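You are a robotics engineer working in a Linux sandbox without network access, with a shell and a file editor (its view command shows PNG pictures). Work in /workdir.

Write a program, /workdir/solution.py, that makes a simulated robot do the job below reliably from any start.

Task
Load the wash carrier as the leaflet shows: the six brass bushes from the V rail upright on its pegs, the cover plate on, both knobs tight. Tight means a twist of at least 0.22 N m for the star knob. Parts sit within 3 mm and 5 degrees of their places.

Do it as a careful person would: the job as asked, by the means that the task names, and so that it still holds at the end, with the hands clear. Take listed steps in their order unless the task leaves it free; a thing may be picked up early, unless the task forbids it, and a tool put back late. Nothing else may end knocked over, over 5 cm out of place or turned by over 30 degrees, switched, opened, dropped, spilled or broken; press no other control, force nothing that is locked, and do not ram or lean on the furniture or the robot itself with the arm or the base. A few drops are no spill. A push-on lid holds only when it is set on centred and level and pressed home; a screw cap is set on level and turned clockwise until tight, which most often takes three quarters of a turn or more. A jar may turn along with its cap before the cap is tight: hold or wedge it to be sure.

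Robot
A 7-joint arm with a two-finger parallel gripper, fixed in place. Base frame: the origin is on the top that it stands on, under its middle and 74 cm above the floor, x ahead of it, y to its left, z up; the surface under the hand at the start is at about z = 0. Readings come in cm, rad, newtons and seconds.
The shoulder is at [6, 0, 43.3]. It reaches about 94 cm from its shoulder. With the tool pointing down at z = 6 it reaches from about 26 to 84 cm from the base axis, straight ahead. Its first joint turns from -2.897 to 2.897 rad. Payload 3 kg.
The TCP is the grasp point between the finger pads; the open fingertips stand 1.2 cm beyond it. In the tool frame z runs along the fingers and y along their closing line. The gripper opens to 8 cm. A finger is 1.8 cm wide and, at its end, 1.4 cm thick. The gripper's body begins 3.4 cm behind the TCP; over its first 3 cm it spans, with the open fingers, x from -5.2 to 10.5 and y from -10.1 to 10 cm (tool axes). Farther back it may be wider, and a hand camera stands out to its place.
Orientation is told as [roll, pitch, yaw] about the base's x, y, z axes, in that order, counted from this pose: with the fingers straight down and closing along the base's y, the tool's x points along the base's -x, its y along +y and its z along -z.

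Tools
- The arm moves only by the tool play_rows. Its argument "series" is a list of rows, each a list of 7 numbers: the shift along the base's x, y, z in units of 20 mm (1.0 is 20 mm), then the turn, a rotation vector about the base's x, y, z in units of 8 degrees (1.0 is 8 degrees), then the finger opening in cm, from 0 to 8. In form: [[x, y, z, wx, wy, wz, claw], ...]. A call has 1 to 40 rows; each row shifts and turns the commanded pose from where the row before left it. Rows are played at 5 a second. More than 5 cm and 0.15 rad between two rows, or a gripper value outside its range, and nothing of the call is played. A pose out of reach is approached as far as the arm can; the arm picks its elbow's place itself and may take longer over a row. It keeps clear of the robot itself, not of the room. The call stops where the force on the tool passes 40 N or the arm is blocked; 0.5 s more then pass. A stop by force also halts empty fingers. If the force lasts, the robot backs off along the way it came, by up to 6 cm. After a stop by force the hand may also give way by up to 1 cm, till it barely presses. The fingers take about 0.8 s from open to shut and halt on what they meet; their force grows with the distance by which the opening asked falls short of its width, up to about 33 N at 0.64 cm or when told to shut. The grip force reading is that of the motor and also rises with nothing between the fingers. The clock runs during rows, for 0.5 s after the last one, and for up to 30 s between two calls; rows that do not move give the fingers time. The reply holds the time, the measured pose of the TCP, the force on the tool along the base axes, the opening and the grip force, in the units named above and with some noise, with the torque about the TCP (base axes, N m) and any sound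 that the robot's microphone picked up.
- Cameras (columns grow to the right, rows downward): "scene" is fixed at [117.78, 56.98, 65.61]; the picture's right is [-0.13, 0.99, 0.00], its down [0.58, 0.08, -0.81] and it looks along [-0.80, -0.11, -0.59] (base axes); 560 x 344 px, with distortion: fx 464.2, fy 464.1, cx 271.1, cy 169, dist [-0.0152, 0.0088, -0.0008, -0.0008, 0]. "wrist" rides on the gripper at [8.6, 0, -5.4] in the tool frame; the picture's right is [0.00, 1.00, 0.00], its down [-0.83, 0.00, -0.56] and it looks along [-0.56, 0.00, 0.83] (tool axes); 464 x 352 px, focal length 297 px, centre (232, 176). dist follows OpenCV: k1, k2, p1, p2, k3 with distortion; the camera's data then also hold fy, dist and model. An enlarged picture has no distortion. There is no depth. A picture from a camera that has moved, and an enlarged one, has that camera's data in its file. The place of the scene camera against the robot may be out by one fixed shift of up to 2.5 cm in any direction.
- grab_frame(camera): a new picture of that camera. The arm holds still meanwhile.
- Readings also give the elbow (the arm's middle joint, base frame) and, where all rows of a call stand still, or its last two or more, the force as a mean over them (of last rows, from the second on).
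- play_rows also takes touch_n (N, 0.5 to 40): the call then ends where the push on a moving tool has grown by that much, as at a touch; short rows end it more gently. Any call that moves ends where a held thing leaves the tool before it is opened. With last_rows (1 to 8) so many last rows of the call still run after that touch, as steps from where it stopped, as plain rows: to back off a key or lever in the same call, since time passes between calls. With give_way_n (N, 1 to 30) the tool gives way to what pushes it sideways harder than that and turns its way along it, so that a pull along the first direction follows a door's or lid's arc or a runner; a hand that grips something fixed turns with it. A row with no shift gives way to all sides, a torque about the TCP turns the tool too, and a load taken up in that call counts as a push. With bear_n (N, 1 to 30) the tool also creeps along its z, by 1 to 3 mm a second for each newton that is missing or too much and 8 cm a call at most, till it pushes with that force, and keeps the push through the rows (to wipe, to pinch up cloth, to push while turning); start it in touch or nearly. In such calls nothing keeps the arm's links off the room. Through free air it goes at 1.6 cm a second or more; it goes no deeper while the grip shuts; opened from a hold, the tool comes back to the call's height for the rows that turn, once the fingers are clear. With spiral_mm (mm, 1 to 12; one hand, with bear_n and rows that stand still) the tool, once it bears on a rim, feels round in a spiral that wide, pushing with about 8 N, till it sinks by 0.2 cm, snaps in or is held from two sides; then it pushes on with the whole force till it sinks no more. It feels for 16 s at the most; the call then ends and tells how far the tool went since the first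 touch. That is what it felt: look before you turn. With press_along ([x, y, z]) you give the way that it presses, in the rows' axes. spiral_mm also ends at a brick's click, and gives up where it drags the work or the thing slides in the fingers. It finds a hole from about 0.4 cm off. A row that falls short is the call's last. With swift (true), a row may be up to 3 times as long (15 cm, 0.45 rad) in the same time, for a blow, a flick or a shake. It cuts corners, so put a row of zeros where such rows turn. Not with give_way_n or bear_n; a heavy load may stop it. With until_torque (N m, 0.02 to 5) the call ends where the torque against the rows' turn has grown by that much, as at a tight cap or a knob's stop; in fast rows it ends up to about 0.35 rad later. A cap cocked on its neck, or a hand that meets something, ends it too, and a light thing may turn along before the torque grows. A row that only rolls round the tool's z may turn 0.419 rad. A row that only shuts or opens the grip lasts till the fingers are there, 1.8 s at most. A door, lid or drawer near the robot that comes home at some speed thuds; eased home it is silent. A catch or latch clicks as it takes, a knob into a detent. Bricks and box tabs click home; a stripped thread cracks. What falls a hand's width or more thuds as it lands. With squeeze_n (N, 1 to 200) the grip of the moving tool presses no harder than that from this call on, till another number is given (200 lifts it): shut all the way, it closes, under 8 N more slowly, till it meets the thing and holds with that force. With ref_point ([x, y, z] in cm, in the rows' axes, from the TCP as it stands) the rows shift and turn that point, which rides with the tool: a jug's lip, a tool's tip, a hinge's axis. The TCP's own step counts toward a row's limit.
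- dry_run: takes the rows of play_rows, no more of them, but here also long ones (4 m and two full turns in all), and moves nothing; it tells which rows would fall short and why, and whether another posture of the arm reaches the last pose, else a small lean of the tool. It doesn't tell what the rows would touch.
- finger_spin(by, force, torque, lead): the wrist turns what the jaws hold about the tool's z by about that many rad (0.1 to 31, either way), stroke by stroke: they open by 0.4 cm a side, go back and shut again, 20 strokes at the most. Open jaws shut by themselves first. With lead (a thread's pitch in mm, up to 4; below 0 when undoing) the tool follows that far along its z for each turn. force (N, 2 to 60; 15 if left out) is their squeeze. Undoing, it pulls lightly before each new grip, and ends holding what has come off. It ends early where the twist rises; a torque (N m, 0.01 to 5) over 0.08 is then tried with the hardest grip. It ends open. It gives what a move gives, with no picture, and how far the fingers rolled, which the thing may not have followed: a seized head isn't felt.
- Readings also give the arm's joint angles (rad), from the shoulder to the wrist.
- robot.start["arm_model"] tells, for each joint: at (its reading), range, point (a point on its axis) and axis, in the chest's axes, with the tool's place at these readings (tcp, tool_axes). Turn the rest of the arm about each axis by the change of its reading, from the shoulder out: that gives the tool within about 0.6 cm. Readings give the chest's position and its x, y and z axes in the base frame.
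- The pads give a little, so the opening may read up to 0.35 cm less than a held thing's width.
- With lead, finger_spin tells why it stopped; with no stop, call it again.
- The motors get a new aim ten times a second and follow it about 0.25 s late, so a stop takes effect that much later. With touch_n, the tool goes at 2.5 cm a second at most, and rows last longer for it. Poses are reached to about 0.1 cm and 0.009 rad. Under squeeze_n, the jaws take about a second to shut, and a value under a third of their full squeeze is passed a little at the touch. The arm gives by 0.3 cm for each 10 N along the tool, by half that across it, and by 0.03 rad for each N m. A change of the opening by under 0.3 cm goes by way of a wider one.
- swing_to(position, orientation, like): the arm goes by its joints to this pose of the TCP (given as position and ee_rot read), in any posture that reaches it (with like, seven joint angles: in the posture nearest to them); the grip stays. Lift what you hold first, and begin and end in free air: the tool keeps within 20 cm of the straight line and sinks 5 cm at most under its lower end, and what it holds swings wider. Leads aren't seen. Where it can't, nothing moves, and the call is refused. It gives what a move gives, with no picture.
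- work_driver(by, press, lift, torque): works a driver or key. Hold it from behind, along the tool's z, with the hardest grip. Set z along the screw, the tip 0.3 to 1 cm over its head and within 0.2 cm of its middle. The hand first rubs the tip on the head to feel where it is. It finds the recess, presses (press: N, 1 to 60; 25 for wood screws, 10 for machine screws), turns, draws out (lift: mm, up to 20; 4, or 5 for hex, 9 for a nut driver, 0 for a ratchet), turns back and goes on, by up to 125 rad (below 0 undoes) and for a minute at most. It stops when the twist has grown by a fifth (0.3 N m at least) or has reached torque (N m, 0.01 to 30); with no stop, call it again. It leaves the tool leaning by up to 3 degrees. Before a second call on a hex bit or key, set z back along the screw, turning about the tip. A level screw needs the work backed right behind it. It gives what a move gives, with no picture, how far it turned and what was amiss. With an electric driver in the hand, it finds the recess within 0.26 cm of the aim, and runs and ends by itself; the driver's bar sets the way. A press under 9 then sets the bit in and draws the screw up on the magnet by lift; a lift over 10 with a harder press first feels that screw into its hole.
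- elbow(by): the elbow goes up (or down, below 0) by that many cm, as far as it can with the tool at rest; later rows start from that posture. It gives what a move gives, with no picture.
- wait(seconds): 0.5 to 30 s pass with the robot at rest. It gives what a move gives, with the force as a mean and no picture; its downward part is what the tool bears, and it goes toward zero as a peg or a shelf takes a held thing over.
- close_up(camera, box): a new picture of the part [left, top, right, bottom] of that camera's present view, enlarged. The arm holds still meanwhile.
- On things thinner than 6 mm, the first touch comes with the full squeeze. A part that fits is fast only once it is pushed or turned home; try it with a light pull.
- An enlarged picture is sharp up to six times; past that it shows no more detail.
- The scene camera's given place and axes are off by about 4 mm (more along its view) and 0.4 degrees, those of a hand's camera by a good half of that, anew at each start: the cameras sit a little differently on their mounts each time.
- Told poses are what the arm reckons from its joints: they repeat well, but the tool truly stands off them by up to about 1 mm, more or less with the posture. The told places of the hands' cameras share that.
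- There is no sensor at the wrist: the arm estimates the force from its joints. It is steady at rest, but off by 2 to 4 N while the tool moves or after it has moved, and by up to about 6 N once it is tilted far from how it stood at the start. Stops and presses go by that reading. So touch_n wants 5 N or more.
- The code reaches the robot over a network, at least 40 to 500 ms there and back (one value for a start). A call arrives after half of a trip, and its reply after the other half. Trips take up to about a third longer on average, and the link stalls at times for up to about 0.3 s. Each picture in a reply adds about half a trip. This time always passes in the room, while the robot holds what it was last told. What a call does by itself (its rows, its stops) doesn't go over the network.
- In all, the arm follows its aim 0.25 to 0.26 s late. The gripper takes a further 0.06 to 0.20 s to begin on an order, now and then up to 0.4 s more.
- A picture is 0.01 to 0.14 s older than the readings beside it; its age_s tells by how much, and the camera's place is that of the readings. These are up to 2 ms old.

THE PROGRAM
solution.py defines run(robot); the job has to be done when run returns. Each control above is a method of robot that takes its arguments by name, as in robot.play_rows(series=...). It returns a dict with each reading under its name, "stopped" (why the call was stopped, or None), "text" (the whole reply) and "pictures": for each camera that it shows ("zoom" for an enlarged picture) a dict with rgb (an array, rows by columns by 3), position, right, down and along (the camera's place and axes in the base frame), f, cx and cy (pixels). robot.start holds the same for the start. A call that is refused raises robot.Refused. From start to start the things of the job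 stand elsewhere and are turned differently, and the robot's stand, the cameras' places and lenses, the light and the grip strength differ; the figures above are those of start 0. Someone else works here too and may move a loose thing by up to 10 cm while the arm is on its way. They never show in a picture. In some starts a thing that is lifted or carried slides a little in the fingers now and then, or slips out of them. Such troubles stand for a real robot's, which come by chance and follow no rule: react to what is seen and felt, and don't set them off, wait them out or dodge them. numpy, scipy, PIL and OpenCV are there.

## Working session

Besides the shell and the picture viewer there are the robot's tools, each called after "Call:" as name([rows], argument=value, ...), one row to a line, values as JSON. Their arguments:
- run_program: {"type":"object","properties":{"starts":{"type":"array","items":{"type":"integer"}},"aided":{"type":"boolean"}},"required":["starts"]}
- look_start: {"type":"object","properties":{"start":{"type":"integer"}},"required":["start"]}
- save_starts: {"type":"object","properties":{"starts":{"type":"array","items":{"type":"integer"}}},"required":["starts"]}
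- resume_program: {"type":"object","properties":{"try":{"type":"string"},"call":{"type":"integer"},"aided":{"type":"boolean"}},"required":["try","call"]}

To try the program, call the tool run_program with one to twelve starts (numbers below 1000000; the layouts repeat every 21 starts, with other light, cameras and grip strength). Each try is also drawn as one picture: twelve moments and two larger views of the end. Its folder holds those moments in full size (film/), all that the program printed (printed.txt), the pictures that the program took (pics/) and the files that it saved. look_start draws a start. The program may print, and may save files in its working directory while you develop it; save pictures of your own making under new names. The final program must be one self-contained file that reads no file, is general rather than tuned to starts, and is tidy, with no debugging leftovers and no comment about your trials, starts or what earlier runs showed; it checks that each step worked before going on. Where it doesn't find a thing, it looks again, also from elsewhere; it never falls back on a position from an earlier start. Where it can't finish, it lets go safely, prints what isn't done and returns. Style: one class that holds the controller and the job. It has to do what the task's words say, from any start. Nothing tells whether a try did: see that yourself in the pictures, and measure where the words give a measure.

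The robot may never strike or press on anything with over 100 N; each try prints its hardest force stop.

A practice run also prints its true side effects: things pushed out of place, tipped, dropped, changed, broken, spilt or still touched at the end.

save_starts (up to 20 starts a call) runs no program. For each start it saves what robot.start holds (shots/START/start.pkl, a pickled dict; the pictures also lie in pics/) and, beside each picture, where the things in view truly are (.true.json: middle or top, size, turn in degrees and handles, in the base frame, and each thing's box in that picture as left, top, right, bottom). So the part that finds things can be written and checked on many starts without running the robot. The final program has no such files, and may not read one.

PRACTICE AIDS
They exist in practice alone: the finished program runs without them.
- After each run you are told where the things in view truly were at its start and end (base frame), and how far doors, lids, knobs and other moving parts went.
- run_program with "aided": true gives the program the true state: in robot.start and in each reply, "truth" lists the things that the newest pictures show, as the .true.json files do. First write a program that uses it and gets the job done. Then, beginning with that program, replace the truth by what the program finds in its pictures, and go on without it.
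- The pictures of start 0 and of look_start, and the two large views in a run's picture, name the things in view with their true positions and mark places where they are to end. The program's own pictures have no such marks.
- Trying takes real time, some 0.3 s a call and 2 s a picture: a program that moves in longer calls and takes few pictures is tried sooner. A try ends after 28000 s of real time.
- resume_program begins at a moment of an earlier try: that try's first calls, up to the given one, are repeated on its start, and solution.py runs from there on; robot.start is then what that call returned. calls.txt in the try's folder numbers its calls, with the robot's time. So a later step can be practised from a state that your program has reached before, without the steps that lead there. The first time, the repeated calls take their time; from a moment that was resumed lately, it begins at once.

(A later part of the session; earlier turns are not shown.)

```bash
cd /workdir && cat src/20_vision.py src/30_find.py
```

```text
    # ------------------------------------------------------------------ pictures

    def as_view(self, picture):
        axes = Rotation.from_matrix(np.c_[picture['right'], picture['down'], picture['along']]).as_matrix()
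        view = {'rgb': picture['rgb'].astype(np.float32) * self.gain, 'told': pose(picture['position'], axes),
                'focal': picture['f'], 'centre': np.array([picture['cx'], picture['cy']]) - 0.5,
                'open': np.ones(picture['rgb'].shape[:2], np.float32)}
        half = self.gap / 2
        parts = [((-1.3, half - 0.2, -0.9), (1.3, half + 1.8, 1.5)), ((-1.4, half + 0.5, -1.6), (1.4, half + 2.3, -0.4)),
                 ((-1.4, half + 0.7, -3.6), (1.4, half + 3.0, -1.6))]
        view['open'] = self.uncovered(view, [block(self.tool @ pose(rotation=turn(UP, side)), *part)
                                             for part in parts for side in (0, np.pi)])
        return view

    def picture(self):
        self.view = self.as_view(self.robot.grab_frame(camera='wrist')['pictures']['wrist'])
        return self.view

    def close_up(self, target, radius):
        """An enlarged picture of what lies within a radius of a point."""
        plain = {**self.view, 'told': self.tool @ self.camera_on_tool}
        size = np.array(plain['rgb'].shape[1::-1])
        depth = place(inverse(self.eye(plain)), target)[2]
        half = np.clip(plain['focal'] * radius / depth * size / size[1], size / 12, size / 2)
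        middle = np.clip(self.project(plain, target), half, size - half)
        box = np.r_[middle - half, middle + half].round().astype(int).tolist()
        return self.as_view(self.robot.close_up(camera='wrist', box=box)['pictures']['zoom'])

    def balance(self, view):
        """Sets the colour gains by the table's green mat, for this picture and those to come."""
        red, green, blue = np.moveaxis(view['rgb'], 2, 0)
        mat = (greenness(view['rgb']) > 0.13) & (green > 1.07 * np.maximum(red, blue)) & (view['open'] > 0)
        if mat.mean() > 0.1:
            mat &= green > 0.85 * np.percentile(green[mat], 70)
            gain = MAT_COLOUR / np.median(view['rgb'][mat], 0)
            view['rgb'], self.gain = view['rgb'] * gain, self.gain * gain
        return view

    def eye(self, view):
        """Where the camera truly was, as far as its mount has been calibrated."""
        return view['told'] @ self.mount

    def project(self, view, points, eye=None):
        local = place(inverse(self.eye(view) if eye is None else eye), points)
        return local[..., :2] / np.maximum(local[..., 2:], 0.05) * view['focal'] + view['centre']

    @staticmethod
    def sample(image, pixels):
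        """An image's values at pixel positions; zero outside it."""
        maps = np.clip(pixels, -9, 9999).reshape(-1, 2).astype(np.float32)
        count = len(maps)
        maps = np.pad(maps, ((0, -count % 512 if count else 512), (0, 0))).reshape(-1, 512, 2)
        values = cv2.remap(image, maps, None, cv2.INTER_LINEAR)
        return values.reshape(-1, *image.shape[2:])[:count].reshape(*pixels.shape[:-1], *image.shape[2:])

    def uncovered(self, view, solids):
        """The mask of the pixels that neither the fingers nor the solids cover."""
        mask = view['open'].copy()
        for solid in solids:
            corners = corners_of(solid)
            ahead = place(inverse(self.eye(view)), corners)[:, 2] > 1.0
            if ahead.sum() > 2:
                outline = cv2.convexHull(np.clip(self.project(view, corners[ahead]), -3e4, 3e4).round().astype(np.int32))
                cv2.fillConvexPoly(mask, outline, 0)
        return mask

    def in_sight(self, view, points, solids=()):
        """Which points the picture shows, with neither the fingers nor one of the solids in front of them."""
        seen = self.sample(view['open'], self.project(view, points)) > 0.99
        if len(solids) and seen.any():
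            way = self.eye(view)[:3, 3] - points[seen]
            steps = np.minimum(np.r_[np.arange(0.7, 12, 0.7), np.arange(12, 40, 2.0)],
                               np.linalg.norm(way, axis=1)[:, None])
            seen[seen] = distance_to(solids, points[seen][:, None] + steps[..., None] * unit(way)[:, None]).min(1) > 0.25
        return seen

    def look_options(self, target, distance, headings, slants, cost):
        """Poses from which the wrist camera sees a point a little above its picture's middle.

        A slant is the angle between the line of sight and the vertical; each heading costs that much more than the
        one before it.
        """
        sight = self.camera_on_tool[:3, :3] @ unit((0, -0.12, 1))
        own_slant = np.arctan2(-sight[0], sight[2])
        options = []
        for order, heading in enumerate(headings):
            for rank, slant in enumerate(slants):
                rotation = tool_pose((0, 0, 0), heading, slant - own_slant)[:3, :3]
                position = target - rotation @ (sight * distance + self.camera_on_tool[:3, 3])
                options.append({'cost': cost * order + 0.7 * rank, 'poses': [pose(position, rotation)]})
        return options

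    def look_from(self, target, distance, headings=None, slants=(0.0, 15 * DEG, 30 * DEG), cost=0.0):
        """Takes the wrist camera to where it sees a point; gives the picture, or None if there is no such place."""
        headings = np.arange(8) * np.pi / 4 if headings is None else headings
        options = self.look_options(np.asarray(target, float), distance, headings, slants, cost)
        return self.picture() if self.go(self.plans(options, self.opening, load=self.load, least=2.0)) else None

    # ------------------------------------------------------------------ matching shapes

    def chart(self, views, height, wanted, unwanted=None, solids=()):
        """A map of the table at a height: 1 for one kind of surface, -1 for another (or any other), else 0."""
        total = weight = 0
        for view in views:
            classes, seen = colour_classes(view['rgb']), self.uncovered(view, solids)
            against = 1 - classes[wanted] if unwanted is None else classes[unwanted]
            pixels = self.project(view, CHART + UP * height)
            total = total + self.sample((classes[wanted] - against) * seen, pixels)
            weight = weight + self.sample(seen, pixels)
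        return total / np.maximum(weight, 1)

    @staticmethod
    def match(chart, half, radius, rim, allowed=True):
        """The pose at which a rounded rectangle stands out best from a rim around it, and how well, up to 1."""
        steps = span(np.ceil(np.hypot(*half) + radius + rim), CELL)
        cells = np.stack(np.meshgrid(steps, steps, 0.0, indexing='ij'), -1)[:, :, 0]
        best = None, -1.0
        for yaw in np.linspace(0, np.pi, int(3 * max(half)) + 1, endpoint=False):
            distance = distance_to([(flat(0, 0, yaw), np.array([*half, 9.0]), radius)], cells)
            inside, outside = distance < 0, (distance > CELL) & (distance < rim)
            scores = cv2.filter2D(chart, -1, (inside / inside.sum() - outside / outside.sum()) / 2) * allowed
            cell = np.unravel_index(scores.argmax(), scores.shape)
            if scores[cell] > best[1]:
                best = flat(*CHART[cell][:2], yaw), scores[cell]
        return best

    def best_of(self, views, parts, frames, depth, cap=50.0, prices=0.0):
        """Of several poses, the one with the greatest step in shade across a thing's outline, and that step, up to 1.

        `parts` pairs outlines with the shades that fall across them; an outline gives the edge points, in the thing's
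        axes, that a camera at some point sees. With no shade, any step in colour counts. The step is taken a depth
        inside and outside the outline. Each pose's price is taken off its score.
        """
        scores = -prices
        for outline, shade in parts:
            total = count = sought = 0
            for view in views:
                edge = outline(place(inverse(frames[len(frames) // 2]), self.eye(view)[:3, 3]))
                sides = (edge[:, None, :3] + depth * np.array([[-1], [1]]) * edge[:, None, 6:]).reshape(-1, 3)
                pixels = self.project(view, sides @ frames[:, :3, :3].transpose(0, 2, 1) + frames[:, None, :3, 3])
                image = cv2.GaussianBlur(view['rgb'], (0, 0), 1.0)
                values = self.sample(image if shade is None else shade(image), pixels)
                steps = values[:, 0::2] - values[:, 1::2]
                seen = self.sample(view['open'], pixels) > 0.99
                seen = seen[:, 0::2] & seen[:, 1::2]
                steps = np.linalg.norm(steps, axis=2) if shade is None else steps
                total, count = total + (np.clip(steps / cap, -1, 1) * seen).sum(1), count + seen.sum(1)
                sought = max(sought, len(edge))
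            scores = scores + total / np.maximum(count, max(0.25 * sought, 0.8 * count.max(), 8)) / len(parts)
        return frames[scores.argmax()], scores.max()

    def find_edges(self, view, edge, shade, reach):
        """Looks across an edge, given in the base frame, for where the shade falls most steeply.

        With no shade, any step in colour counts. Gives the pixels, the directions across, and the steps' heights.
        """
        pixels = self.project(view, edge[:, :3])
        along = unit(self.project(view, edge[:, :3] + 0.01 * edge[:, 3:6]) - pixels + 1e-12)
        across = along[:, ::-1] * (1, -1)
        across *= np.where((across * (self.project(view, edge[:, :3] + 0.01 * edge[:, 6:]) - pixels)).sum(1) < 0,
                           -1, 1)[:, None]
        offsets = np.arange(-reach - 2, reach + 2.1, 0.5)
        spots = (pixels[:, None, None] + offsets[None, :, None, None] * across[:, None, None]
                 + np.array([-1.0, 0, 1])[None, None, :, None] * along[:, None, None])
        colours = self.sample(view['rgb'], spots).mean(2)
        if shade is None:
            fall = np.linalg.norm(ndimage.gaussian_filter1d(colours, 1.5, 1, 1), axis=2)
        else:
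            fall = -ndimage.gaussian_filter1d(shade(colours), 1.5, 1, 1)
        rows = np.arange(len(fall))
        peak = (fall * np.exp(-0.35 * (offsets / reach) ** 2))[:, 3:-3].argmax(1) + 3
        for _ in range(2):
            peak = np.clip(peak + np.sign(fall[rows, peak + 1] - fall[rows, peak - 1]).astype(int)
                           * (np.maximum(fall[rows, peak + 1], fall[rows, peak - 1]) > fall[rows, peak]),
                           2, len(offsets) - 3)
        before, top, after = (fall[rows, peak + step] for step in (-1, 0, 1))
        fine = np.clip((after - before) / np.maximum(4 * top - 2 * before - 2 * after, 1e-6), -0.5, 0.5)
        usable = self.sample(view['open'], spots[:, [0, -1], 1]).min(1) > 0.99
        return (pixels + (offsets[peak] + 0.5 * fine)[:, None] * across, across,
                np.where(usable & (top >= np.maximum(before, after)), 6 * top, 0.0))

    def fit(self, views, parts, frame, doubt, reaches, solids=(), mount_doubt=(0,) * 6):
        """Moves a thing's outline onto the edges in the pictures.

        `doubt` tells by how much the thing may be off along and about its axes; `reaches` are the search widths in cm,
        round by round. With a `mount_doubt` the camera's mount is fitted too. Gives the pose and the share of the
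        outline that lies on edges.
        """
        doubt = np.r_[doubt, mount_doubt].astype(float)
        free, values = doubt > 0, np.zeros(12)
        share = 0.0
        for reach in reaches:
            found, sought = [], 0
            for view, (outline, shade) in itertools.product(views, parts):
                now, seen = frame @ nudge(values), {**view, 'told': view['told'] @ nudge(values[6:])}
                local = outline(place(inverse(now), self.eye(seen)[:3, 3]))
                local = local[self.in_sight(seen, place(now, local[:, :3]), solids)]
                if len(local) < 3:
                    continue
                edge = np.c_[place(now, local[:, :3]), local[:, 3:6] @ now[:3, :3].T, local[:, 6:] @ now[:3, :3].T]
                scale = view['focal'] / np.median(place(inverse(self.eye(seen)), edge[:, :3])[:, 2])
                pixels, across, height = self.find_edges(seen, edge, shade, max(2.0, round(reach * scale)))
                good = height > 10
                sought += len(local)
                found.append((view, local[good, :3], pixels[good], across[good], max(0.5, 0.025 * scale)))
            if sum(len(item[1]) for item in found) < 10:
                return frame, 0.0

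            def misses(guess):
                values[free] = guess * doubt[free]
                now, mount = frame @ nudge(values), nudge(values[6:]) @ self.mount
                return np.concatenate([
                    ((self.project(view, place(now, points), view['told'] @ mount) - pixels) * across).sum(1) / slack
                    for view, points, pixels, across, slack in found] + [guess])

            result = least_squares(misses, values[free] / doubt[free], loss='cauchy', f_scale=max(1.0, 4 * reach),
                                   max_nfev=12)
            share = (np.abs(misses(result.x)[:-free.sum()]) < 2).sum() / sought
        if share > 0.7:
            self.mount = nudge(values[6:]) @ self.mount
        return frame @ nudge(values), share

    # ------------------------------------------------------------------ outlines, as seen from a point

    @staticmethod
    def turned_away(edge, eye):
        """The part of a top edge below which the wall faces away from the camera."""
        return edge[((eye - edge[:, :3]) * edge[:, 6:]).sum(1) < 0.3]

    def carrier_outline(self, eye):
        return self.turned_away(polygon_edge(rectangle(CARRIER_HALF), CARRIER_TOP, 0.5, 0.6), eye)

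    def cover_outline(self, eye):
        edges = [polygon_edge(rectangle(COVER_HALF), COVER_THICKNESS, 0.5, 0.6)]
        edges += [circle_edge(COVER_HOLE, COVER_THICKNESS, peg, 24, hole=True) for peg in PEGS]
        return self.turned_away(np.vstack(edges), eye)

    @staticmethod
    def leaflet_outline(_eye):
        edge = polygon_edge(rectangle((LEAFLET_HALF_WIDTH, LEAFLET_LENGTH / 2)) + (0, LEAFLET_LENGTH / 2), 0, 1.5, 1)
        return (edge[edge[:, 1] < 20].reshape(-1, 3) @ turn((1, 0, 0), np.pi / 2 - LEAFLET_LEAN).T).reshape(-1, 9)

    @staticmethod
    def rim_outline(eye):
        """The outer and the inner edge of a bush's end face, the one toward its z."""
        edges = []
        for radius, side in ((BUSH_RADIUS, 1), (BUSH_BORE, -1)):
            edge = circle_edge(radius, BUSH_LENGTH / 2 - BUSH_CHAMFER, count=48, hole=side < 0)
            chamfer_hidden = ((eye - edge[:, :3]) * (edge[:, 6:] + UP)).sum(1) < 0
            edge[chamfer_hidden, :3] += BUSH_CHAMFER * (UP - edge[chamfer_hidden, 6:])
            edges.append(edge)
        return np.vstack(edges)

    @staticmethod
    def bore_outline(eye):
        """The far end of a bush's bore, as far as it shows through the near end."""
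< truncated lines 257-304 >
... 'poses': [around @ tool_pose((radius, 0, 52), 0, -8 * DEG)]}
                       for radius in (25, 28, 31)]
            if self.go(self.plans(options, self.opening)):
                views.append(self.balance(self.picture()))
            if len(views) < 3:
                continue
            carrier, carrier_score = self.match(self.chart(views, CARRIER_TOP, 'white', 'mat'), CARRIER_HALF, 0, 2.5)
            row, row_score = self.match(self.chart(views, RAIL_AXIS_HEIGHT, 'brass'), (3 * BUSH_PITCH - 0.5, 2.4), 0, 3,
                                        np.linalg.norm(CHART - carrier[:3, 3], axis=2) < 35)
            if row_score > 0.4 and carrier_score > 0.5:
                self.rail = row if place(inverse(row), carrier[:3, 3])[1] < 0 else row @ flat(0, 0, np.pi)
                return views
        raise RuntimeError('the rail and the carrier were not found')

    def survey(self):
        """Looks at the table from above, from more places while something is missing, and notes what is where."""
        self.move(shifted(self.tool, UP * max(0.0, min(42 - self.tool[2, 3], 10))), speed=15.0, touch_n=20)
        views = [] if self.calibrated else self.find_rail()
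        outward = -np.sign(place(inverse(self.rail), self.shoulder)[0])
        across = yaw_of(self.rail) + np.array([1, -1, 0, 2]) * np.pi / 2
        places = [(-14, -5), (28, -5), (-18, 12), (14, 10), (5, -22), (46, -12), (-34, -18)]
        for count, (along, aside) in enumerate(places):
            view = self.look_from(place(self.rail, (outward * along, aside, 0)), 58, across, cost=1.0)
            if view is not None:
                views.append(self.balance(view))
            if count and views:
                if not self.calibrated:
                    self.fit_rail(views)
                if self.read_table(views):
                    break
        self.need(self.carrier is not None and self.cover is not None, 'the carrier or the cover was not found')
        if not self.calibrated:
            self.calibrate()
            self.fit_rail(views)
            self.read_table(views)
        if self.cover_on:
            self.check_cover()

    def read_table(self, views):
        """Notes what the pictures show; tells whether all that is needed next was among it."""
        self.find_leaflet(views)
        found = self.find_cover(views) & self.find_carrier(views)
        if not found:
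            return False
        self.find_bushes(views)
        self.knobs = []
        self.note_bench()
        self.find_knobs(views)
        self.find_free_table(views)
        if len(self.filled) + len(self.bushes) < len(PEGS):
            self.find_stray_bushes(views)
        return len(self.filled) + len(self.bushes) >= len(PEGS) and len(self.knobs) + len(self.knobs_on) >= len(STUDS)

    def fit_rail(self, views):
        row = lying(*self.rail[:2, 3], yaw_of(self.rail), RAIL_AXIS_HEIGHT)
        outline = functools.partial(self.flank_outline, half_length=2.5 * BUSH_PITCH + BUSH_LENGTH / 2)
        row, _ = self.best_of(views, [(outline, goldness)],
                              spread(row, span(1, 0.25), [0], span(2, 0.5), [0], span(0.04, 0.01)), 0.4)
        row, _ = self.fit(views, [(outline, goldness)], row, (1, 0, 1, 0, 0.05, 0), (0.6, 0.4))
        self.rail = flat(*row[:2, 3], np.arctan2(row[1, 2], row[0, 2]))

    def find_leaflet(self, views):
        """Finds the leaflet's stand behind the rail; if it doesn't show, it is taken to stand close behind it."""
        frames = spread(self.rail @ pose((0, 16, 0)), span(20, 2), span(12, 1.2), [0], [0], [0], span(0.44, 0.04))
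        leaflet, score = self.best_of(views, [(self.leaflet_outline, whiteness)], frames, 1.2, 60.0)
        if score > 0.4:
            self.leaflet, _ = self.fit(views, [(self.leaflet_outline, whiteness)], leaflet, (2, 2, 0, 0, 0, 0.1),
                                       (1.5, 0.7))
        elif self.leaflet is None:
            self.leaflet = self.rail @ pose((0, 5, 0))

    def find_cover(self, views):
        """Finds the cover, on the table or higher up, and notes whether it is seated on the carrier."""
        best, best_share = None, 0.45
        for height in (0.0, COVER_SEAT, 4.0):
            cover, score = self.match(self.chart(views, height + COVER_THICKNESS, 'blue'), COVER_HALF, 0, 2.5)
            if score > 0.4 and best_share < 0.7:
                cover, share = self.fit_cover(views, shifted(cover, UP * height), height > 0, (1.5, 0.8, 0.4))
                if share > best_share:
                    best, best_share = cover, share
        if best is not None:
            self.cover = best
        return best is not None

    def fit_cover(self, views, cover, raised, reaches=(0.8, 0.4, 0.2)):
        doubt = (1, 1, 1, 0.1, 0.1, 0.1) if raised else (1, 1, 0, 0, 0, 0.1)
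        return self.fit(views, [(self.cover_outline, blueness)], cover, doubt, reaches,
                        [block(cover, (*np.negative(HANDLE_HALF), 0.8), (*HANDLE_HALF, HANDLE_TOP))])

    def find_carrier(self, views):
        """Finds the carrier, by the cover where that lies on it."""
        covered = self.cover is not None and self.cover[2, 3] > COVER_SEAT - 1.0
        if covered:
            carrier = level(self.cover)
        else:
            carrier, score = self.match(self.chart(views, CARRIER_TOP, 'white', 'mat'), CARRIER_HALF, 0, 2.5)
            if score < 0.35:
                return False
        before = self.rail if self.carrier is None else self.carrier
        carrier = flat(*carrier[:2, 3], yaw_of(before) + wrap(yaw_of(carrier) - yaw_of(before), np.pi))
        seated = covered and self.is_seated(self.cover)
        if seated or self.carrier is None or not covered:
            self.carrier = carrier
        self.cover_on = seated
        return covered or self.fit_carrier(views, (1.2, 0.6, 0.3))

    def fit_carrier(self, views, reaches=(0.6, 0.3, 0.2), hidden_by=()):
        """Corrects the carrier's place by its outline; tells whether the outline was found."""
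        carrier, share = self.fit(views, [(self.carrier_outline, whiteness)], self.carrier, (1, 1, 0, 0, 0, 0.1),
                                  reaches, self.solids(('table', 'carrier')) + list(hidden_by))
        if share > 0.55:
            self.carrier = carrier
        return share > 0.55

    def calibrate(self):
        """Finds how the wrist camera sits on its mount, from pictures of the carrier taken from all sides."""
        middle, views = place(self.carrier, (0, 0, CARRIER_TOP)), []
        for side, distance, slant in ((1, 29, 0), (0, 33, 25), (-1, 27, 0), (2, 30, 20)):
            views.append(self.look_from(middle, distance, [yaw_of(self.carrier) + side * np.pi / 2],
                                        np.array([slant, slant + 10, slant - 12]) * DEG))
        views = [view for view in views if view is not None]
        self.need(len(views) > 1, 'the camera could not be taken round the carrier')
        carrier, share = self.fit(views, [(self.carrier_outline, whiteness)], self.carrier, (1, 1, 0, 0, 0, 0.1),
                                  (1.5, 0.8, 0.4, 0.2, 0.2), self.solids(('table', 'carrier')),
                                  (0.2, 0.2, 0.2, 0.004, 0.004, 0))
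        self.need(share > 0.7, 'the carrier is not where it was')
        self.carrier = carrier
        self.calibrated = True

    def seat(self, peg):
        """The pose of a bush on a peg."""
        return self.carrier @ pose((*PEGS[peg], CARRIER_TOP + BUSH_LENGTH / 2))

    def find_bushes(self, views):
        """Notes which pegs bear a bush and where bushes lie in the rail."""
        if self.cover[2, 3] < COVER_SEAT - 1.0:
            self.filled = [peg for peg in range(len(PEGS)) if self.bears_bush(views, peg)]
        along = span(RAIL_HALF_LENGTH, 0.2)
        points = place(self.rail, np.stack(np.meshgrid(along, span(1.6, 0.4), RAIL_AXIS_HEIGHT + 0.6), -1)[:, :, 0])
        brass = np.ones(len(along))
        for view in views:
            pixels = self.project(view, points)
            seen = self.sample(view['open'], pixels).min(0) > 0.99
            values = np.sort(self.sample(colour_classes(view['rgb'])['brass'], pixels), 0)[-3]
            brass = np.where(seen, np.minimum(brass, values), brass)
        stretches, _ = ndimage.label(ndimage.binary_closing(np.pad(brass > 0.4, 20), np.ones(13))[20:-20])
        self.bushes = []
        for (stretch,) in ndimage.find_objects(stretches):
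            start, end = along[stretch][[0, -1]]
            count = int(round((end - start + 0.5) / BUSH_PITCH))
            for middle in (start + end) / 2 + BUSH_PITCH * (np.arange(count) - (count - 1) / 2):
                self.bushes.append(lying(*place(self.rail, (middle, 0, 0))[:2], yaw_of(self.rail), RAIL_AXIS_HEIGHT))
        self.bushes.sort(key=lambda bush: -np.linalg.norm(bush[:3, 3] - self.shoulder))

    def bears_bush(self, views, peg):
        """Whether the rim of a bush shows where it would be on a peg."""
        rim = place(self.seat(peg), ring((BUSH_RADIUS + BUSH_BORE) / 2, BUSH_LENGTH / 2))
        views = [view for view in views if self.in_sight(view, rim).mean() > 0.8]
        if not views:
            return peg in self.filled
        view = max(views, key=lambda one: unit(self.eye(one)[:3, 3] - rim.mean(0))[2])
        return self.find_rim(view, self.seat(peg), 0.5) is not None

    def find_stray_bushes(self, views):
        """Takes a closer look at brass that shows neither in the rail nor on the pegs."""
        grown = [(frame, half + 0.6, radius) for frame, half, radius in self.solids(('table', 'carrier', 'rail', 'plate'))]
        brass = ndimage.uniform_filter(np.maximum(self.chart(views, 4.0, 'brass', 'mat', grown), 0), 11)
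        brass *= np.linalg.norm((CHART - self.shoulder)[..., :2], axis=2) < 88
        for _ in range(3):
            cell = np.unravel_index(brass.argmax(), brass.shape)
            if brass[cell] < 0.08 or len(self.filled) + len(self.bushes) >= len(PEGS):
                return
            brass *= np.linalg.norm(CHART - CHART[cell], axis=2) > 6.5
            view = self.look_from(CHART[cell] + UP * 4, 30)
            bush = None if view is None else self.recognise_bush(view, CHART[cell])
            if bush is not None and all(apart(bush, other)[0] > 4 for other in self.bushes):
                self.bushes.insert(0, bush)

    def recognise_bush(self, view, spot):
        """The pose of a bush that stands or lies near a spot, or None."""
        floor = CARRIER_TOP * (distance_to([block(self.carrier, (*np.negative(CARRIER_HALF), -1), (*CARRIER_HALF, 1))],
                                           spot[None])[0] < 0)
        steps = span(3.5, 0.25)
        upright, rim_score = self.best_of([view], [(self.rim_outline, shine)],
                                          spread(pose(spot + UP * (floor + BUSH_LENGTH / 2)), steps, steps), 0.25)
        if rim_score > 0.55:
            return self.fit([view], [(self.rim_outline, shine)], upright, (1, 1, 0, 0, 0, 0), (0.3, 0.2))[0]
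        steps = span(3.2, 0.4)
        bush, score = max((self.best_of([view], [(self.flank_outline, goldness)],
                                        spread(lying(*spot[:2], yaw, floor + BUSH_RADIUS), steps, [0], steps), 0.6)
                           for yaw in np.arange(0, 180, 7.5) * DEG), key=lambda found: found[1])
        if score > 0.5:
            return self.fit([view], [(self.flank_outline, goldness)], bush, (1, 0, 1, 0, 0.2, 0), (0.6, 0.4))[0]
        return None

    def note_bench(self):
        """Notes for each cell of the chart how far it lies inside the outline round what has stood on the table."""
        feet = np.vstack([ring(10.0), *map(corners_of, self.solids(('table', 'clutter', 'stand')))])
        hull = cv2.convexHull(((feet - CHART[0, 0])[:, 1::-1] / CELL).round().astype(np.int32))
        inside = cv2.fillConvexPoly(np.zeros(CHART.shape[:2], np.uint8), hull, 1)
        inward, outward = (cv2.distanceTransform(mask, cv2.DIST_L2, 3) for mask in (inside, 1 - inside))
        self.bench = np.maximum(self.bench, CELL * (inward - outward))

    def find_knobs(self, views):
        """Notes dark round spots on the mat as knobs; each is checked from close by before it is gripped."""
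        dark = self.chart(views, 1.6, 'dark', 'mat', self.solids(('table', 'clutter')))
        allowed = self.bench > -14
        for _ in range(len(STUDS) - len(self.knobs_on)):
            for other in [knob[:3, 3] for knob in self.knobs] + self.false_knobs:
                allowed &= np.linalg.norm(CHART - other, axis=2) > 3.0
            knob, score = self.match(dark, (0, 0), 1.7, 1.8, allowed)
            if score > 0.4:
                self.knobs.append(knob)

    def find_free_table(self, views):
        """Notes where the bare mat shows, and, the first time, what else lies about."""
        solids = self.solids(('table', 'clutter'))
        mat = self.chart(views, 0.0, 'mat', solids=solids)
        self.mat = mat > 0
        if self.clutter is None:
            grown = [(frame, half + 1.0, radius) for frame, half, radius in solids]
            other = (self.chart(views, 1.5, 'mat', solids=grown) < -0.3) & (self.chart(views, 1.5, 'dark', solids=grown) < 0)
            blobs, count = ndimage.label(ndimage.binary_opening(ndimage.binary_closing(other, iterations=2), iterations=2))
            self.clutter = []
            for label in range(1, count + 1):
                centre, size, angle = cv2.minAreaRect(CHART[blobs == label][:, :2].astype(np.float32))
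                if min(size) > 2.5 and max(size) < 35 and np.linalg.norm(centre - self.shoulder[:2]) < 100:
                    half = np.array(size) / 2 + 0.5
                    self.clutter.append(block(flat(*centre, angle * DEG), (*-half, 0), (*half, 5.5)))

    def free_spots(self, radius):
        """Places on the bare mat with that much room round them, each with a cost, the best first."""
        bare = CELL * cv2.distanceTransform(ndimage.binary_closing(self.mat).astype(np.uint8), cv2.DIST_L2, 5)
        reach = np.linalg.norm((CHART - self.shoulder)[..., :2], axis=2)
        usable = (bare > radius) & (self.bench > -3) & (reach > 22) & (reach < 77)
        spots = CHART[usable]
        room = np.minimum(distance_to(self.solids(('table',)), spots + UP * 0.4), bare[usable] + 1.0) - radius
        costs = (0.35 * np.maximum(5 - room, 0) + 0.2 * np.maximum(2 - self.bench[usable], 0)
                 + 0.04 * np.maximum(np.abs(reach[usable] - 50) - 14, 0)
                 + 0.02 * np.linalg.norm(spots - self.carrier[:3, 3], axis=1)
                 + 1.0 * (place(inverse(self.rail), spots)[:, 1] > 0))
        costs[room < 1.2] = np.inf
        found = []
        while len(found) < 24 and np.isfinite(costs).any():
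            best = costs.argmin()
            found.append((spots[best, :2], costs[best]))
            costs[np.linalg.norm(spots - spots[best], axis=1) < 3.2] = np.inf
        return found
```

```bash
cd /workdir && sed -n 78,110p src/10_arm.py; echo ......; sed -n 253,291p src/20_vision.py; sed -n 1,16p src/30_find.py
```

```text
        reach = np.clip((np.hypot(*offset[:2]) - 30) / 50, 0, 1)
        plain = np.array([bearing, 0.2 + reach, 0, 2.6 - 1.6 * reach, 0, 0.6, twist])
        found = [self.joints, plain]
        for side in (-1, 1):
            for roll in (1.3, 2.4):
                seed = plain + side * np.array([-0.3, 0, 0.3, 0, roll, 0, 0])
                seed[6] = wrap(twist - side * roll + 0.8) - 0.8
                found.append(seed)
        return np.clip(found, self.low + 0.2, self.high - 0.2)

    # ------------------------------------------------------------------ clearances

    def solids(self, without=()):
        """All that the hand has to keep clear of, but for the things named.

        The 'bush' and the 'knob' are those that are next in turn: the first of their lists.
        """
        base = pose()
        found = []
        if 'stand' not in without:
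            found += [block(base, (-22, -13.5, 7), (15, 23.5, 10)), post(base, (0, 0), 11.5, 0, 7),
                      post(base, self.shoulder[:2], 8.0, 10, 50), post(base, (-18, 16), 5, 10, 110),
                      block(base, (-10, -10, 10), (8, 10, 20))]
        if 'table' not in without:
            found.append(block(base, (-200, -200, -50), (200, 200, 0)))
            if self.rail is not None:
                found.append(block(self.rail, (-200, WALL_DISTANCE, 0), (200, 200, 200)))
        if 'clutter' not in without:
            found += self.clutter or []
        if self.rail is not None and 'rail' not in without:
            found += [block(self.rail, (-RAIL_HALF_LENGTH, -4, 0), (RAIL_HALF_LENGTH, 4, 1.0)),
                      block(self.rail, (-RAIL_HALF_LENGTH, -2.35, 0), (RAIL_HALF_LENGTH, 2.35, 4.2))]
            found += [block(self.rail, (end - 0.3, -2, 0), (end + 0.3, 2, 4.55)) for end in (-23.9, 23.9)]
......

    @staticmethod
    def bore_outline(eye):
        """The far end of a bush's bore, as far as it shows through the near end."""
        edge = circle_edge(BUSH_BORE, BUSH_CHAMFER - BUSH_LENGTH / 2, count=48)
        way = eye - edge[:, :3]
        at_rim = edge[:, :3] + way * (BUSH_LENGTH - 2 * BUSH_CHAMFER) / way[:, 2:]
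        return edge[np.hypot(*at_rim[:, :2].T) < BUSH_BORE - 0.2]

    @staticmethod
    def flank_outline(eye, half_length=BUSH_LENGTH / 2):
        """The silhouette of a bush."""
        bearing = np.arctan2(eye[1], eye[0])
        opening = np.arccos(min(BUSH_RADIUS / np.hypot(*eye[:2]), 1.0))
        edges = []
        for angle in (bearing - opening, bearing + opening):
            outward = np.array([np.cos(angle), np.sin(angle), 0])
            points = outward * BUSH_RADIUS + UP * span(half_length - 0.4, 0.35)[:, None]
            edges.append(np.c_[points, np.tile(np.r_[UP, outward], (len(points), 1))])
        for end in (-1, 1):
            edge = circle_edge(BUSH_RADIUS, end * (half_length - BUSH_CHAMFER), count=36)
            wall_shows = ((eye - edge[:, :3]) * edge[:, 6:]).sum(1) > 0
            face_shows = end * eye[2] > half_length
            if not face_shows:
                edge[:, 6:] = UP * end
            edges.append(edge[wall_shows != face_shows])
        return np.vstack(edges)

    @staticmethod
    def hole_outline(_eye):
        """The mouth of a knob's hole."""
        return circle_edge(KNOB_HOLE, KNOB_HEIGHT, count=24)

    @staticmethod
    def star_outline(_eye):
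        """The edge of a knob's top face; its points lie on its x."""
        corners = ring(1.0, 0.0, 24)[:, :2] * np.tile(KNOB_PROFILE, 6)[:, None]
        return polygon_edge(corners, KNOB_HEIGHT, 9, 0.14)

    # ------------------------------------------------------------------ finding things

    def find_rail(self):
        """Looks round from close to the robot for the carrier and the row of bushes beside it.

        The rail's y points away from the carrier.
        """
        offset = self.tool[:3, 3] - self.shoulder
        bearings = np.arctan2(offset[1], offset[0]) + np.array([0, -0.9, 0.9, -1.8, 1.8, -2.7, 2.7])
        views = []
        for bearing in bearings[np.abs(bearings) < 2.3]:
            around = flat(*self.shoulder[:2], bearing)
            options = [{'cost': 0.3 * (radius - 25), 'poses': [around @ tool_pose((radius, 0, 52), 0, -8 * DEG)]}
                       for radius in (25, 28, 31)]
            if self.go(self.plans(options, self.opening)):
                views.append(self.balance(self.picture()))
```

```bash
cd /workdir && cat src/40_job.py src/41_cover.py
```

```text
    # ------------------------------------------------------------------ holding things

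    def take(self, name, position, up=UP, **options):
        """Shuts the fingers on a thing, which they centre and square, and checks by their gap that they hold it."""
        self.grip(0, **options)
        self.need(abs(self.gap - WIDTH[name]) < 0.5, f'the fingers did not shut properly on the {name}')
        up = unit(self.tool[:3, :3].T @ up * (1, 0, 1))
        self.holding = name
        self.hold(pose(place(inverse(self.tool), position) * (1, 0, 1), np.c_[np.cross((0, 1, 0), up), (0, 1, 0), up]))

    def hold(self, held):
        """Notes the pose of the thing in the hand, in the tool's axes."""
        self.held, self.load = held, place(held, SURFACE[self.holding])

    def release(self, opening):
        self.holding, self.held, self.load = None, None, np.zeros((0, 3))
        self.grip(opening)

    def measure_held(self):
        """Finds where the thing now sits between the pads; tells whether it was recognised."""
        wall = (self.flank_outline, None) if abs(self.held[2, 2]) > 0.93 else (self.bore_outline, blueness)
        parts, doubt = {
            'bush': ([(self.rim_outline, shine), wall], (0.3, 0.03, 0.3, 0.01, 0.1, 0)),
            'cover': ([(self.cover_outline, blueness)], (0.3, 0.05, 0.3, 0.03, 0.1, 0.02)),
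            'knob': ([(self.hole_outline, darkness), (self.star_outline, None)], (0.15, 0.03, 0.1, 0, 0, 0.2)),
        }[self.holding]
        if self.holding == 'knob':
            view, depth, price = self.close_up(place(self.tool @ self.held, UP * KNOB_HEIGHT), 2.8), 0.08, 0.15
            turns = itertools.product([0.0], np.arange(-3, 3) * 10 * DEG)
        else:
            view, depth, price = self.picture(), 0.12, 0.0
            turns = itertools.product(span(0.5, 0.05), [0.0])
        slides = spread(pose(), span(1.0, 0.1), [0], span(1.0, 0.2))
        prices = price * np.linalg.norm(slides[:, :3, 3], axis=1)
        thing, score = max((self.best_of([view], parts, self.tool @ pose(rotation=turn((0, 1, 0), pitch)) @ slides
                                         @ self.held @ flat(0, 0, yaw), depth, 20.0, prices)
                            for pitch, yaw in turns), key=lambda found: found[1])
        thing, share = self.fit([view], parts, thing, doubt, (0.15, 0.1))
        if self.holding == 'knob':
            thing = thing @ flat(0, 0, -yaw_of(inverse(self.tool @ self.held) @ thing))
        if score > 0.4 and share > 0.3:
            self.hold(inverse(self.tool) @ thing)
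        return score > 0.4 and share > 0.3

    def lower(self, target, careful, beyond=0.0):
        """Goes down to a pose, the last cm by touch; gives how far above it the tool stopped."""
        if self.tool[2, 3] - target[2, 3] > careful + 0.5 or apart(self.tool, shifted(target, UP * careful))[1] > 0.02:
            self.need(self.move(shifted(target, UP * careful), speed=7.0), 'the way down was not free')
        self.move(shifted(target, -UP * beyond), speed=2.5, touch_n=TOUCH)
        return self.tool[2, 3] - target[2, 3]

    def set_down(self, goal, careful):
        """Lowers the thing in the hand to a pose; gives how far above it the thing stopped."""
        if self.lower(goal @ inverse(self.held), careful, 0.2) > 0.3:
            self.measure_held()
        return (self.tool @ self.held)[2, 3] - goal[2, 3]

    def press_home(self, force, search_mm):
        """Bears down on the thing in the hand, feeling round for the way in, till it sinks no more."""
        self.play([[0.0] * 6 + [self.opening]] * 2, bear_n=force, spiral_mm=search_mm, press_along=[0, 0, -1])

    def is_bare(self, view, spot, radius):
        """Whether a picture shows nothing but the mat round a spot, as far as the thing in the hand lets it."""
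        points = np.vstack([ring(share * radius, 0.0, 24, spot) for share in (0.3, 0.7, 1.1)])
        outside = self.uncovered(view, [] if self.held is None else [post(self.tool @ self.held, (0, 0), *BODY[self.holding])])
        pixels = self.project(view, points)
        seen = self.sample(outside, pixels) > 0.99
        return (self.sample(greenness(view['rgb']), pixels)[seen] < 0.06).sum() < 6

    def standing_option(self, spot, cost, heading):
        """How to stand the thing in the hand on a spot, let go, and come upright over it.

        Where the hand can't lean far enough, the thing is set on its edge, from which it settles by itself.
        """
        radius, bottom, _ = BODY[self.holding]
        short = max(0.0, np.arctan2(self.held[0, 2], -self.held[2, 2]) - 66 * DEG)
        goal = flat(*spot, heading) @ pose((-radius, 0, 0), turn((0, 1, 0), -short)) @ pose((radius, 0, -bottom))
        down, again = goal @ inverse(self.held), tool_pose((*spot, GRIP_HEIGHT[self.holding]), heading)
        return {'cost': cost, 'place': (spot, cost, heading), 'goal': goal,
                'poses': [shifted(down, UP * 9), down, down @ pose((0, 0, -0.5 - 5 * short)), again, shifted(again, UP * 9)]}

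    def stand(self, spots):
        """Stands the bush or knob in the hand on one of the spots and leaves the open hand upright round it."""
        name, radius = self.holding, BODY[self.holding][0]
        everywhere = [(spot, cost, heading) for spot, cost in spots for heading in np.arange(16) * np.pi / 8]
        for _ in range(5):
            for places in (self.good_places if name == 'bush' else [], everywhere):
                plans = self.plans([self.standing_option(*one) for one in places], OPENING[name], ('table',))
                if plans and plans[0]['cost'] < 8:
                    break
            self.good_places = [plan['place'] for plan in plans[:16] if name == 'bush']
            plan = self.go(plans)
            self.need(plan, f'there is no place to stand the {name}')
            spot, before = plan['place'][0], self.held
            self.measure_held()
            if not self.is_bare(self.view if name == 'bush' else self.picture(), spot, radius):
                everywhere = [one for one in everywhere if np.linalg.norm(one[0] - spot) > 2 * radius + 2]
                self.good_places = []
            elif apart(before, self.held)[1] < 6 * DEG:
                break
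        plan = self.standing_option(*plan['place'])
        self.need(self.set_down(plan['goal'], 2.5) < 0.7, f'something is in the way of standing the {name}')
        back, again = self.tool @ inverse(plan['poses'][1]) @ plan['poses'][2], plan['poses'][3]
        self.release(OPENING[name])
        (self.bushes if name == 'bush' else self.knobs).insert(0, flat(*spot, plan['place'][2], -BODY[name][1]))
        self.need(self.move(back, again), 'the hand did not come upright')

    # ------------------------------------------------------------------ the bushes

    def load_bush(self, peg):
        self.need(self.bushes, 'a bush is missing')
        if tilt_of(self.bushes[0]) > 45 * DEG:
            self.pick_lying_bush()
            self.stand(self.free_spots(BUSH_RADIUS))
        else:
            self.reach_standing_bush()
        bush = self.find_rim(self.picture(), self.bushes[0], 1.5)
        self.need(bush is not None, 'the bush does not stand where it was put')
        grasp = tool_pose(bush[:3, 3] + UP * (GRIP_HEIGHT['bush'] - BUSH_LENGTH / 2), self.heading(self.tool))
        if apart(self.tool, grasp)[0] > 0.2:
            self.move(grasp, speed=2.5, touch_n=TOUCH)
        self.take('bush', bush[:3, 3])
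        self.bushes.pop(0)
        self.move(shifted(grasp, UP * 9))
        self.set_on_peg(peg)

    @staticmethod
    def heading(tool):
        return np.arctan2(-tool[0, 1], tool[1, 1])

    def find_rim(self, view, bush, reach):
        """The pose of an upright bush within some distance of where it is expected, or None."""
        parts = [(self.rim_outline, shine)]
        bush, score = self.best_of([view], parts, spread(bush, span(reach, 0.1), span(reach, 0.1)), 0.2)
        return self.fit([view], parts, bush, (0.5, 0.5, 0, 0, 0, 0), (0.2, 0.15))[0] if score > 0.45 else None

    def pick_lying_bush(self):
        """Grips the next bush from one end, leaning along it, so that it can be turned upright."""
        options = []
        for bush in self.bushes[0] @ np.array([pose(), pose(rotation=turn((0, 1, 0), np.pi))]):
            axis = bush[:3, 2]
            for lean, roll in itertools.product((30, 26, 22, 18), (0, -7, 7, -14, 14)):
                grasp = tool_pose(bush[:3, 3] + axis + UP * (0.15 + abs(roll) * 0.01), np.arctan2(-axis[1], -axis[0]),
                                  lean * DEG, roll * DEG) @ pose((0, 0, -0.3))
                options.append({'cost': (30 - lean) * 0.12 + abs(roll) * 0.1, 'bush': bush,
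                                'poses': [shifted(grasp, UP * 9), grasp]})
        self.open_to(8.0)
        plan = self.go(self.plans(options, 8.0, ('bush',)))
        self.need(plan, 'the next bush is out of reach')
        view, parts = self.picture(), [(self.rim_outline, None), (self.flank_outline, goldness)]
        bush, score = self.best_of([view], parts, spread(plan['bush'], span(0.5, 0.1), [0], span(1.5, 0.1)), 0.15)
        self.need(score > 0.45, 'the next bush is not where it was')
        bush, _ = self.fit([view], parts, bush, (0.3, 0.05, 1, 0, 0, 0), (0.2, 0.15))
        shift = (bush[:3, 3] - plan['bush'][:3, 3]) * (1, 1, 0)
        above, grasp = (shifted(one, shift) for one in plan['poses'])
        self.need(self.lower(grasp, 3.5) < 0.4, 'the fingers met something beside the bush')
        self.take('bush', plan['bush'][:3, 3] + shift, bush[:3, 2])
        self.bushes.pop(0)
        self.move(above, speed=7.0)

    def reach_standing_bush(self):
        """Lowers the open hand round the next bush, which stands upright."""
        top = self.bushes[0][:3, 3] + UP * (GRIP_HEIGHT['bush'] - BUSH_LENGTH / 2)
        self.open_to(OPENING['bush'])
        plan = self.go(self.plans([{'cost': 0, 'poses': [tool_pose(top + UP * 8, heading), tool_pose(top, heading)]}
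                                   for heading in np.arange(16) * np.pi / 8], self.opening, ('bush',)))
        self.need(plan, 'a standing bush is out of reach')
        bush = self.find_rim(self.picture(), self.bushes[0], 1.5)
        self.need(bush is not None, 'the standing bush is not where it was')
        grasp, self.bushes[0] = shifted(plan['poses'][1], bush[:3, 3] - self.bushes[0][:3, 3]), bush
        self.need(self.lower(grasp, 3.5) < 0.4, 'the fingers met something beside the bush')

    def set_on_peg(self, peg):
        """Lowers the upright bush in the hand onto a peg and checks that it sits there."""
        def tool_at(heading):
            return self.seat(peg) @ flat(0, 0, heading) @ inverse(self.held)

        plan = self.go(self.plans([{'cost': cost, 'heading': heading, 'poses': [shifted(tool_at(heading), UP * rise), tool_at(heading)]}
                                   for heading in np.arange(8) * np.pi / 4 for rise, cost in ((11, 0), (8.5, 1))],
                                  6.6, ('pegs',)))
        self.need(plan, 'the next peg is out of reach')
        self.measure_held()
        self.need(self.fit_carrier([self.view], hidden_by=[post(self.tool @ self.held, (0, 0), *BODY['bush'])])
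                  or any(self.find_rim(self.view, self.seat(other), 0.3) is not None for other in self.filled),
                  'the carrier is not where it was')
        too_high = self.set_down(self.seat(peg) @ flat(0, 0, plan['heading']), 3.8)
        if too_high > 1.3:
            self.move(shifted(self.tool, UP * 7))
        self.need(too_high <= 1.3, 'the bush does not go onto its peg')
        self.release(6.6)
        self.move(shifted(self.tool, UP * 8))
        self.need(self.find_rim(self.picture(), self.seat(peg), 0.3) is not None, 'the bush does not sit on its peg')
        self.filled.append(peg)

    def open_to(self, opening):
        if abs(self.opening - opening) > 0.05:
            self.grip(opening)

    # ------------------------------------------------------------------ the cover

    def put_cover_on(self):
        for _ in range(4):
            self.locate_cover()
            plans = self.plans(self.cover_options(), OPENING['cover'], ('handle',))
            if plans:
                break
            self.drag_cover()
        self.need(plans, 'the cover is out of reach')
        if self.cover[2, 3] < COVER_SEAT - 1.0:
            self.check_bushes(self.heading(plans[0]['poses'][-1]))
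        self.fetch_cover(plans)
        self.seat_cover()

    def locate_cover(self):
        """Corrects the cover's pose from close by."""
        outward = np.arctan2(*(self.cover[:2, 3] - self.shoulder[:2])[::-1])
        view = self.look_from(place(self.cover, (0, 0, COVER_THICKNESS)), 33, outward + np.pi + span(np.pi, np.pi / 4)[1:],
                              np.array([10, 25, 40]) * DEG)
        self.need(view, 'the cover can not be looked at')
        cover, share = self.fit_cover([view], self.cover, self.cover[2, 3] > 0.5, (1.2, 0.8, 0.4, 0.2))
        self.need(share > 0.55, 'the cover is not where it was')
        self.cover = cover

    @staticmethod
    def handle_grasps():
        """Tool poses on the cover's handle, in the cover's axes, each with a cost."""
        return [(tool_pose((0, 0, HANDLE_MIDDLE), side, lean * DEG) @ pose((0, 0, -0.3)), 0.02 * abs(lean))
                for side in (0, np.pi) for lean in (0, 12, -12, 24, -24, -34)]

    @staticmethod
    def hole_grasps():
        """Tool poses with the fingertips in two neighbouring holes, in the cover's axes, each with a cost."""
        grasps = []
        for one, other in itertools.permutations(PEGS, 2):
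            if np.linalg.norm(other - one) < 9:
                pair = flat(*(one + other) / 2, np.arctan2(*(other - one)[::-1]) + np.pi / 2)
                for lean in LEANS:
                    corner = 0.9 * np.sin(lean)
                    tips = tool_pose((corner, 0, 0.15 + abs(corner)), 0, lean)
                    grasps.append((pair @ tips @ pose((0, 0, -1.2)), abs(lean)))
        return grasps

    def cover_options(self):
        """Ways to grip the cover and to carry it, level, onto the studs."""
        options = []
        for (grasp, cost), side in itertools.product(self.handle_grasps(), (0, np.pi)):
            start, end = self.cover @ grasp, self.carrier @ flat(0, 0, side, COVER_SEAT) @ grasp
            options.append({'cost': cost + 0.2 * apart(start, end)[1], 'grasp': grasp,
                            'poses': [shifted(start, UP * 6), start, shifted(start, UP * (COVER_SEAT + 6 - self.cover[2, 3])),
                                      shifted(end, UP * 6), end]})
        return [option for option in options if self.stretch(option['poses'][1]) < LONGEST_STRETCH]

    def nearer_place(self):
        """The pose to which the cover can be slid so that the arm can lift it level."""
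        inward = unit((self.shoulder - self.cover[:3, 3]) * (1, 1, 0))
        places = spread(self.cover, span(10, 1), span(10, 1), [0], [0], [0], span(0.45, 0.15))
        shifts = places[:, :3, 3] - self.cover[:3, 3]
        places = places[shifts @ inward > 0.5 * np.linalg.norm(shifts, axis=1)]
        stretch = np.min([self.stretch(places @ grasp) for grasp, cost in self.handle_grasps() if cost < 0.6], 0)
        costs = (3 * np.maximum(stretch - LONGEST_STRETCH + 1.2, 0)
                 + np.array([apart(self.cover, one) for one in places]) @ (0.1, 1.5))
        solids = self.solids(('table', 'plate', 'handle'))
        ways = np.array([[between(self.cover, one, share) for share in (0.3, 0.65, 1)] for one in places])
        room = self.room(ways.reshape(-1, 4, 4), SURFACE['cover'], solids).reshape(-1, 3).min(1)
        costs += 1.5 * np.maximum(1.5 - room, 0) + 99 * (room < 0.4)
        self.need(costs.min() < 99, 'there is no room to slide the cover nearer')
        return places[costs.argmin()]

    def reach_cover(self, plans, opening):
        """Lowers the open fingers to the cover by one of the plans; gives that plan."""
        self.open_to(opening)
        plan = self.go(plans)
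        self.need(plan, 'the cover is out of reach')
        cover, share = self.fit_cover([self.picture()], self.cover, self.cover[2, 3] > 0.5, (0.5, 0.3, 0.2))
        self.need(share > 0.5, 'the cover is not where it was')
        self.cover = cover
        self.need(self.lower(cover @ plan['grasp'], 2.5) < 0.4, 'the fingers met something on their way to the cover')
        return plan

    def drag_cover(self):
        """Slides the cover nearer with the fingertips in two of its holes."""
        nearer = self.nearer_place()
        for share in (1.0, 0.5, 0.25):
            goal = between(self.cover, nearer, share)
            options = [{'cost': cost, 'grasp': grasp,
                        'poses': [shifted(self.cover @ grasp, UP * 5), self.cover @ grasp, goal @ grasp]}
                       for grasp, cost in self.hole_grasps()]
            plans = self.plans(options, OPENING['holes'], ('plate', 'table'))
            if plans:
                break
        plan = self.reach_cover(plans, OPENING['holes'])
        self.move(goal @ plan['grasp'], speed=2.5, spin=0.15, touch_n=25)
        self.cover = level(self.tool @ inverse(plan['grasp']))
        self.move(shifted(self.tool, UP * 7), speed=6.0)

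    def check_bushes(self, heading):
        """Looks from above, with the hand at a heading, where exactly the carrier is and whether it is fully loaded."""
        view = self.look_from(place(self.carrier, (0, 0, CARRIER_TOP)), 31, heading + np.array([0, 1, -1, 2]) * np.pi / 2, cost=2.0)
        self.need(view and self.fit_carrier([view]), 'the carrier is not where it was')
        self.filled = [peg for peg in self.filled if self.find_rim(view, self.seat(peg), 0.3) is not None]
        self.need(len(self.filled) == len(PEGS), 'not all bushes sit on their pegs')

    def fetch_cover(self, plans):
        """Brings the cover over the studs."""
        plan = self.reach_cover(plans, OPENING['cover'])
        self.take('cover', self.cover[:3, 3], self.cover[:3, 2])
        self.move(shifted(self.tool, UP * 2), speed=3.0)
        self.need(self.move(*plan['poses'][2:4], speed=9.0), 'the cover could not be carried over the studs')

    def seat_cover(self):
        """Lowers the cover over the studs onto the bushes, lets go and checks how it lies."""
        for twist in np.array([0, 0.6, -0.6, 0]) * DEG:
            self.measure_held()
            side = np.pi * (abs(wrap(yaw_of(self.tool @ self.held) - yaw_of(self.carrier))) > np.pi / 2)
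            seat = self.carrier @ flat(0, 0, side + twist, COVER_SEAT)
            if self.set_down(seat, 3.0) > 0.3:
                self.press_home(12, 3)
            self.measure_held()
            if self.is_seated(self.tool @ self.held):
                self.release(OPENING['cover'])
                self.cover = seat
                self.move(shifted(self.tool, UP * 8))
                self.check_cover()
                return
            self.move(shifted(self.tool, UP * (COVER_SEAT + 6 - (self.tool @ self.held)[2, 3])), speed=4.0)
        raise RuntimeError('the cover does not go over the studs')

    @staticmethod
    def is_seated(cover):
        """Whether both ends of the cover are at the height of the bushes."""
        return np.abs(place(cover, np.c_[STUDS, (0, 0)])[:, 2] - COVER_SEAT).max() < 0.6

    def check_cover(self):
        """Looks from above whether the cover lies on the bushes, and corrects the carrier's place by it."""
        self.cover_on = False
        view = self.look_from(self.cover[:3, 3], 31, self.heading(self.tool) + np.arange(4) * np.pi / 2, cost=1.0)
        self.need(view, 'the cover can not be looked at')
        cover, share = self.fit_cover([view], self.cover, True)
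        self.need(share > 0.6 and self.is_seated(cover), 'the cover does not lie on the bushes')
        self.cover, self.cover_on = cover, True
        self.carrier = flat(*cover[:2, 3], yaw_of(self.carrier) + wrap(yaw_of(cover) - yaw_of(self.carrier), np.pi))
```

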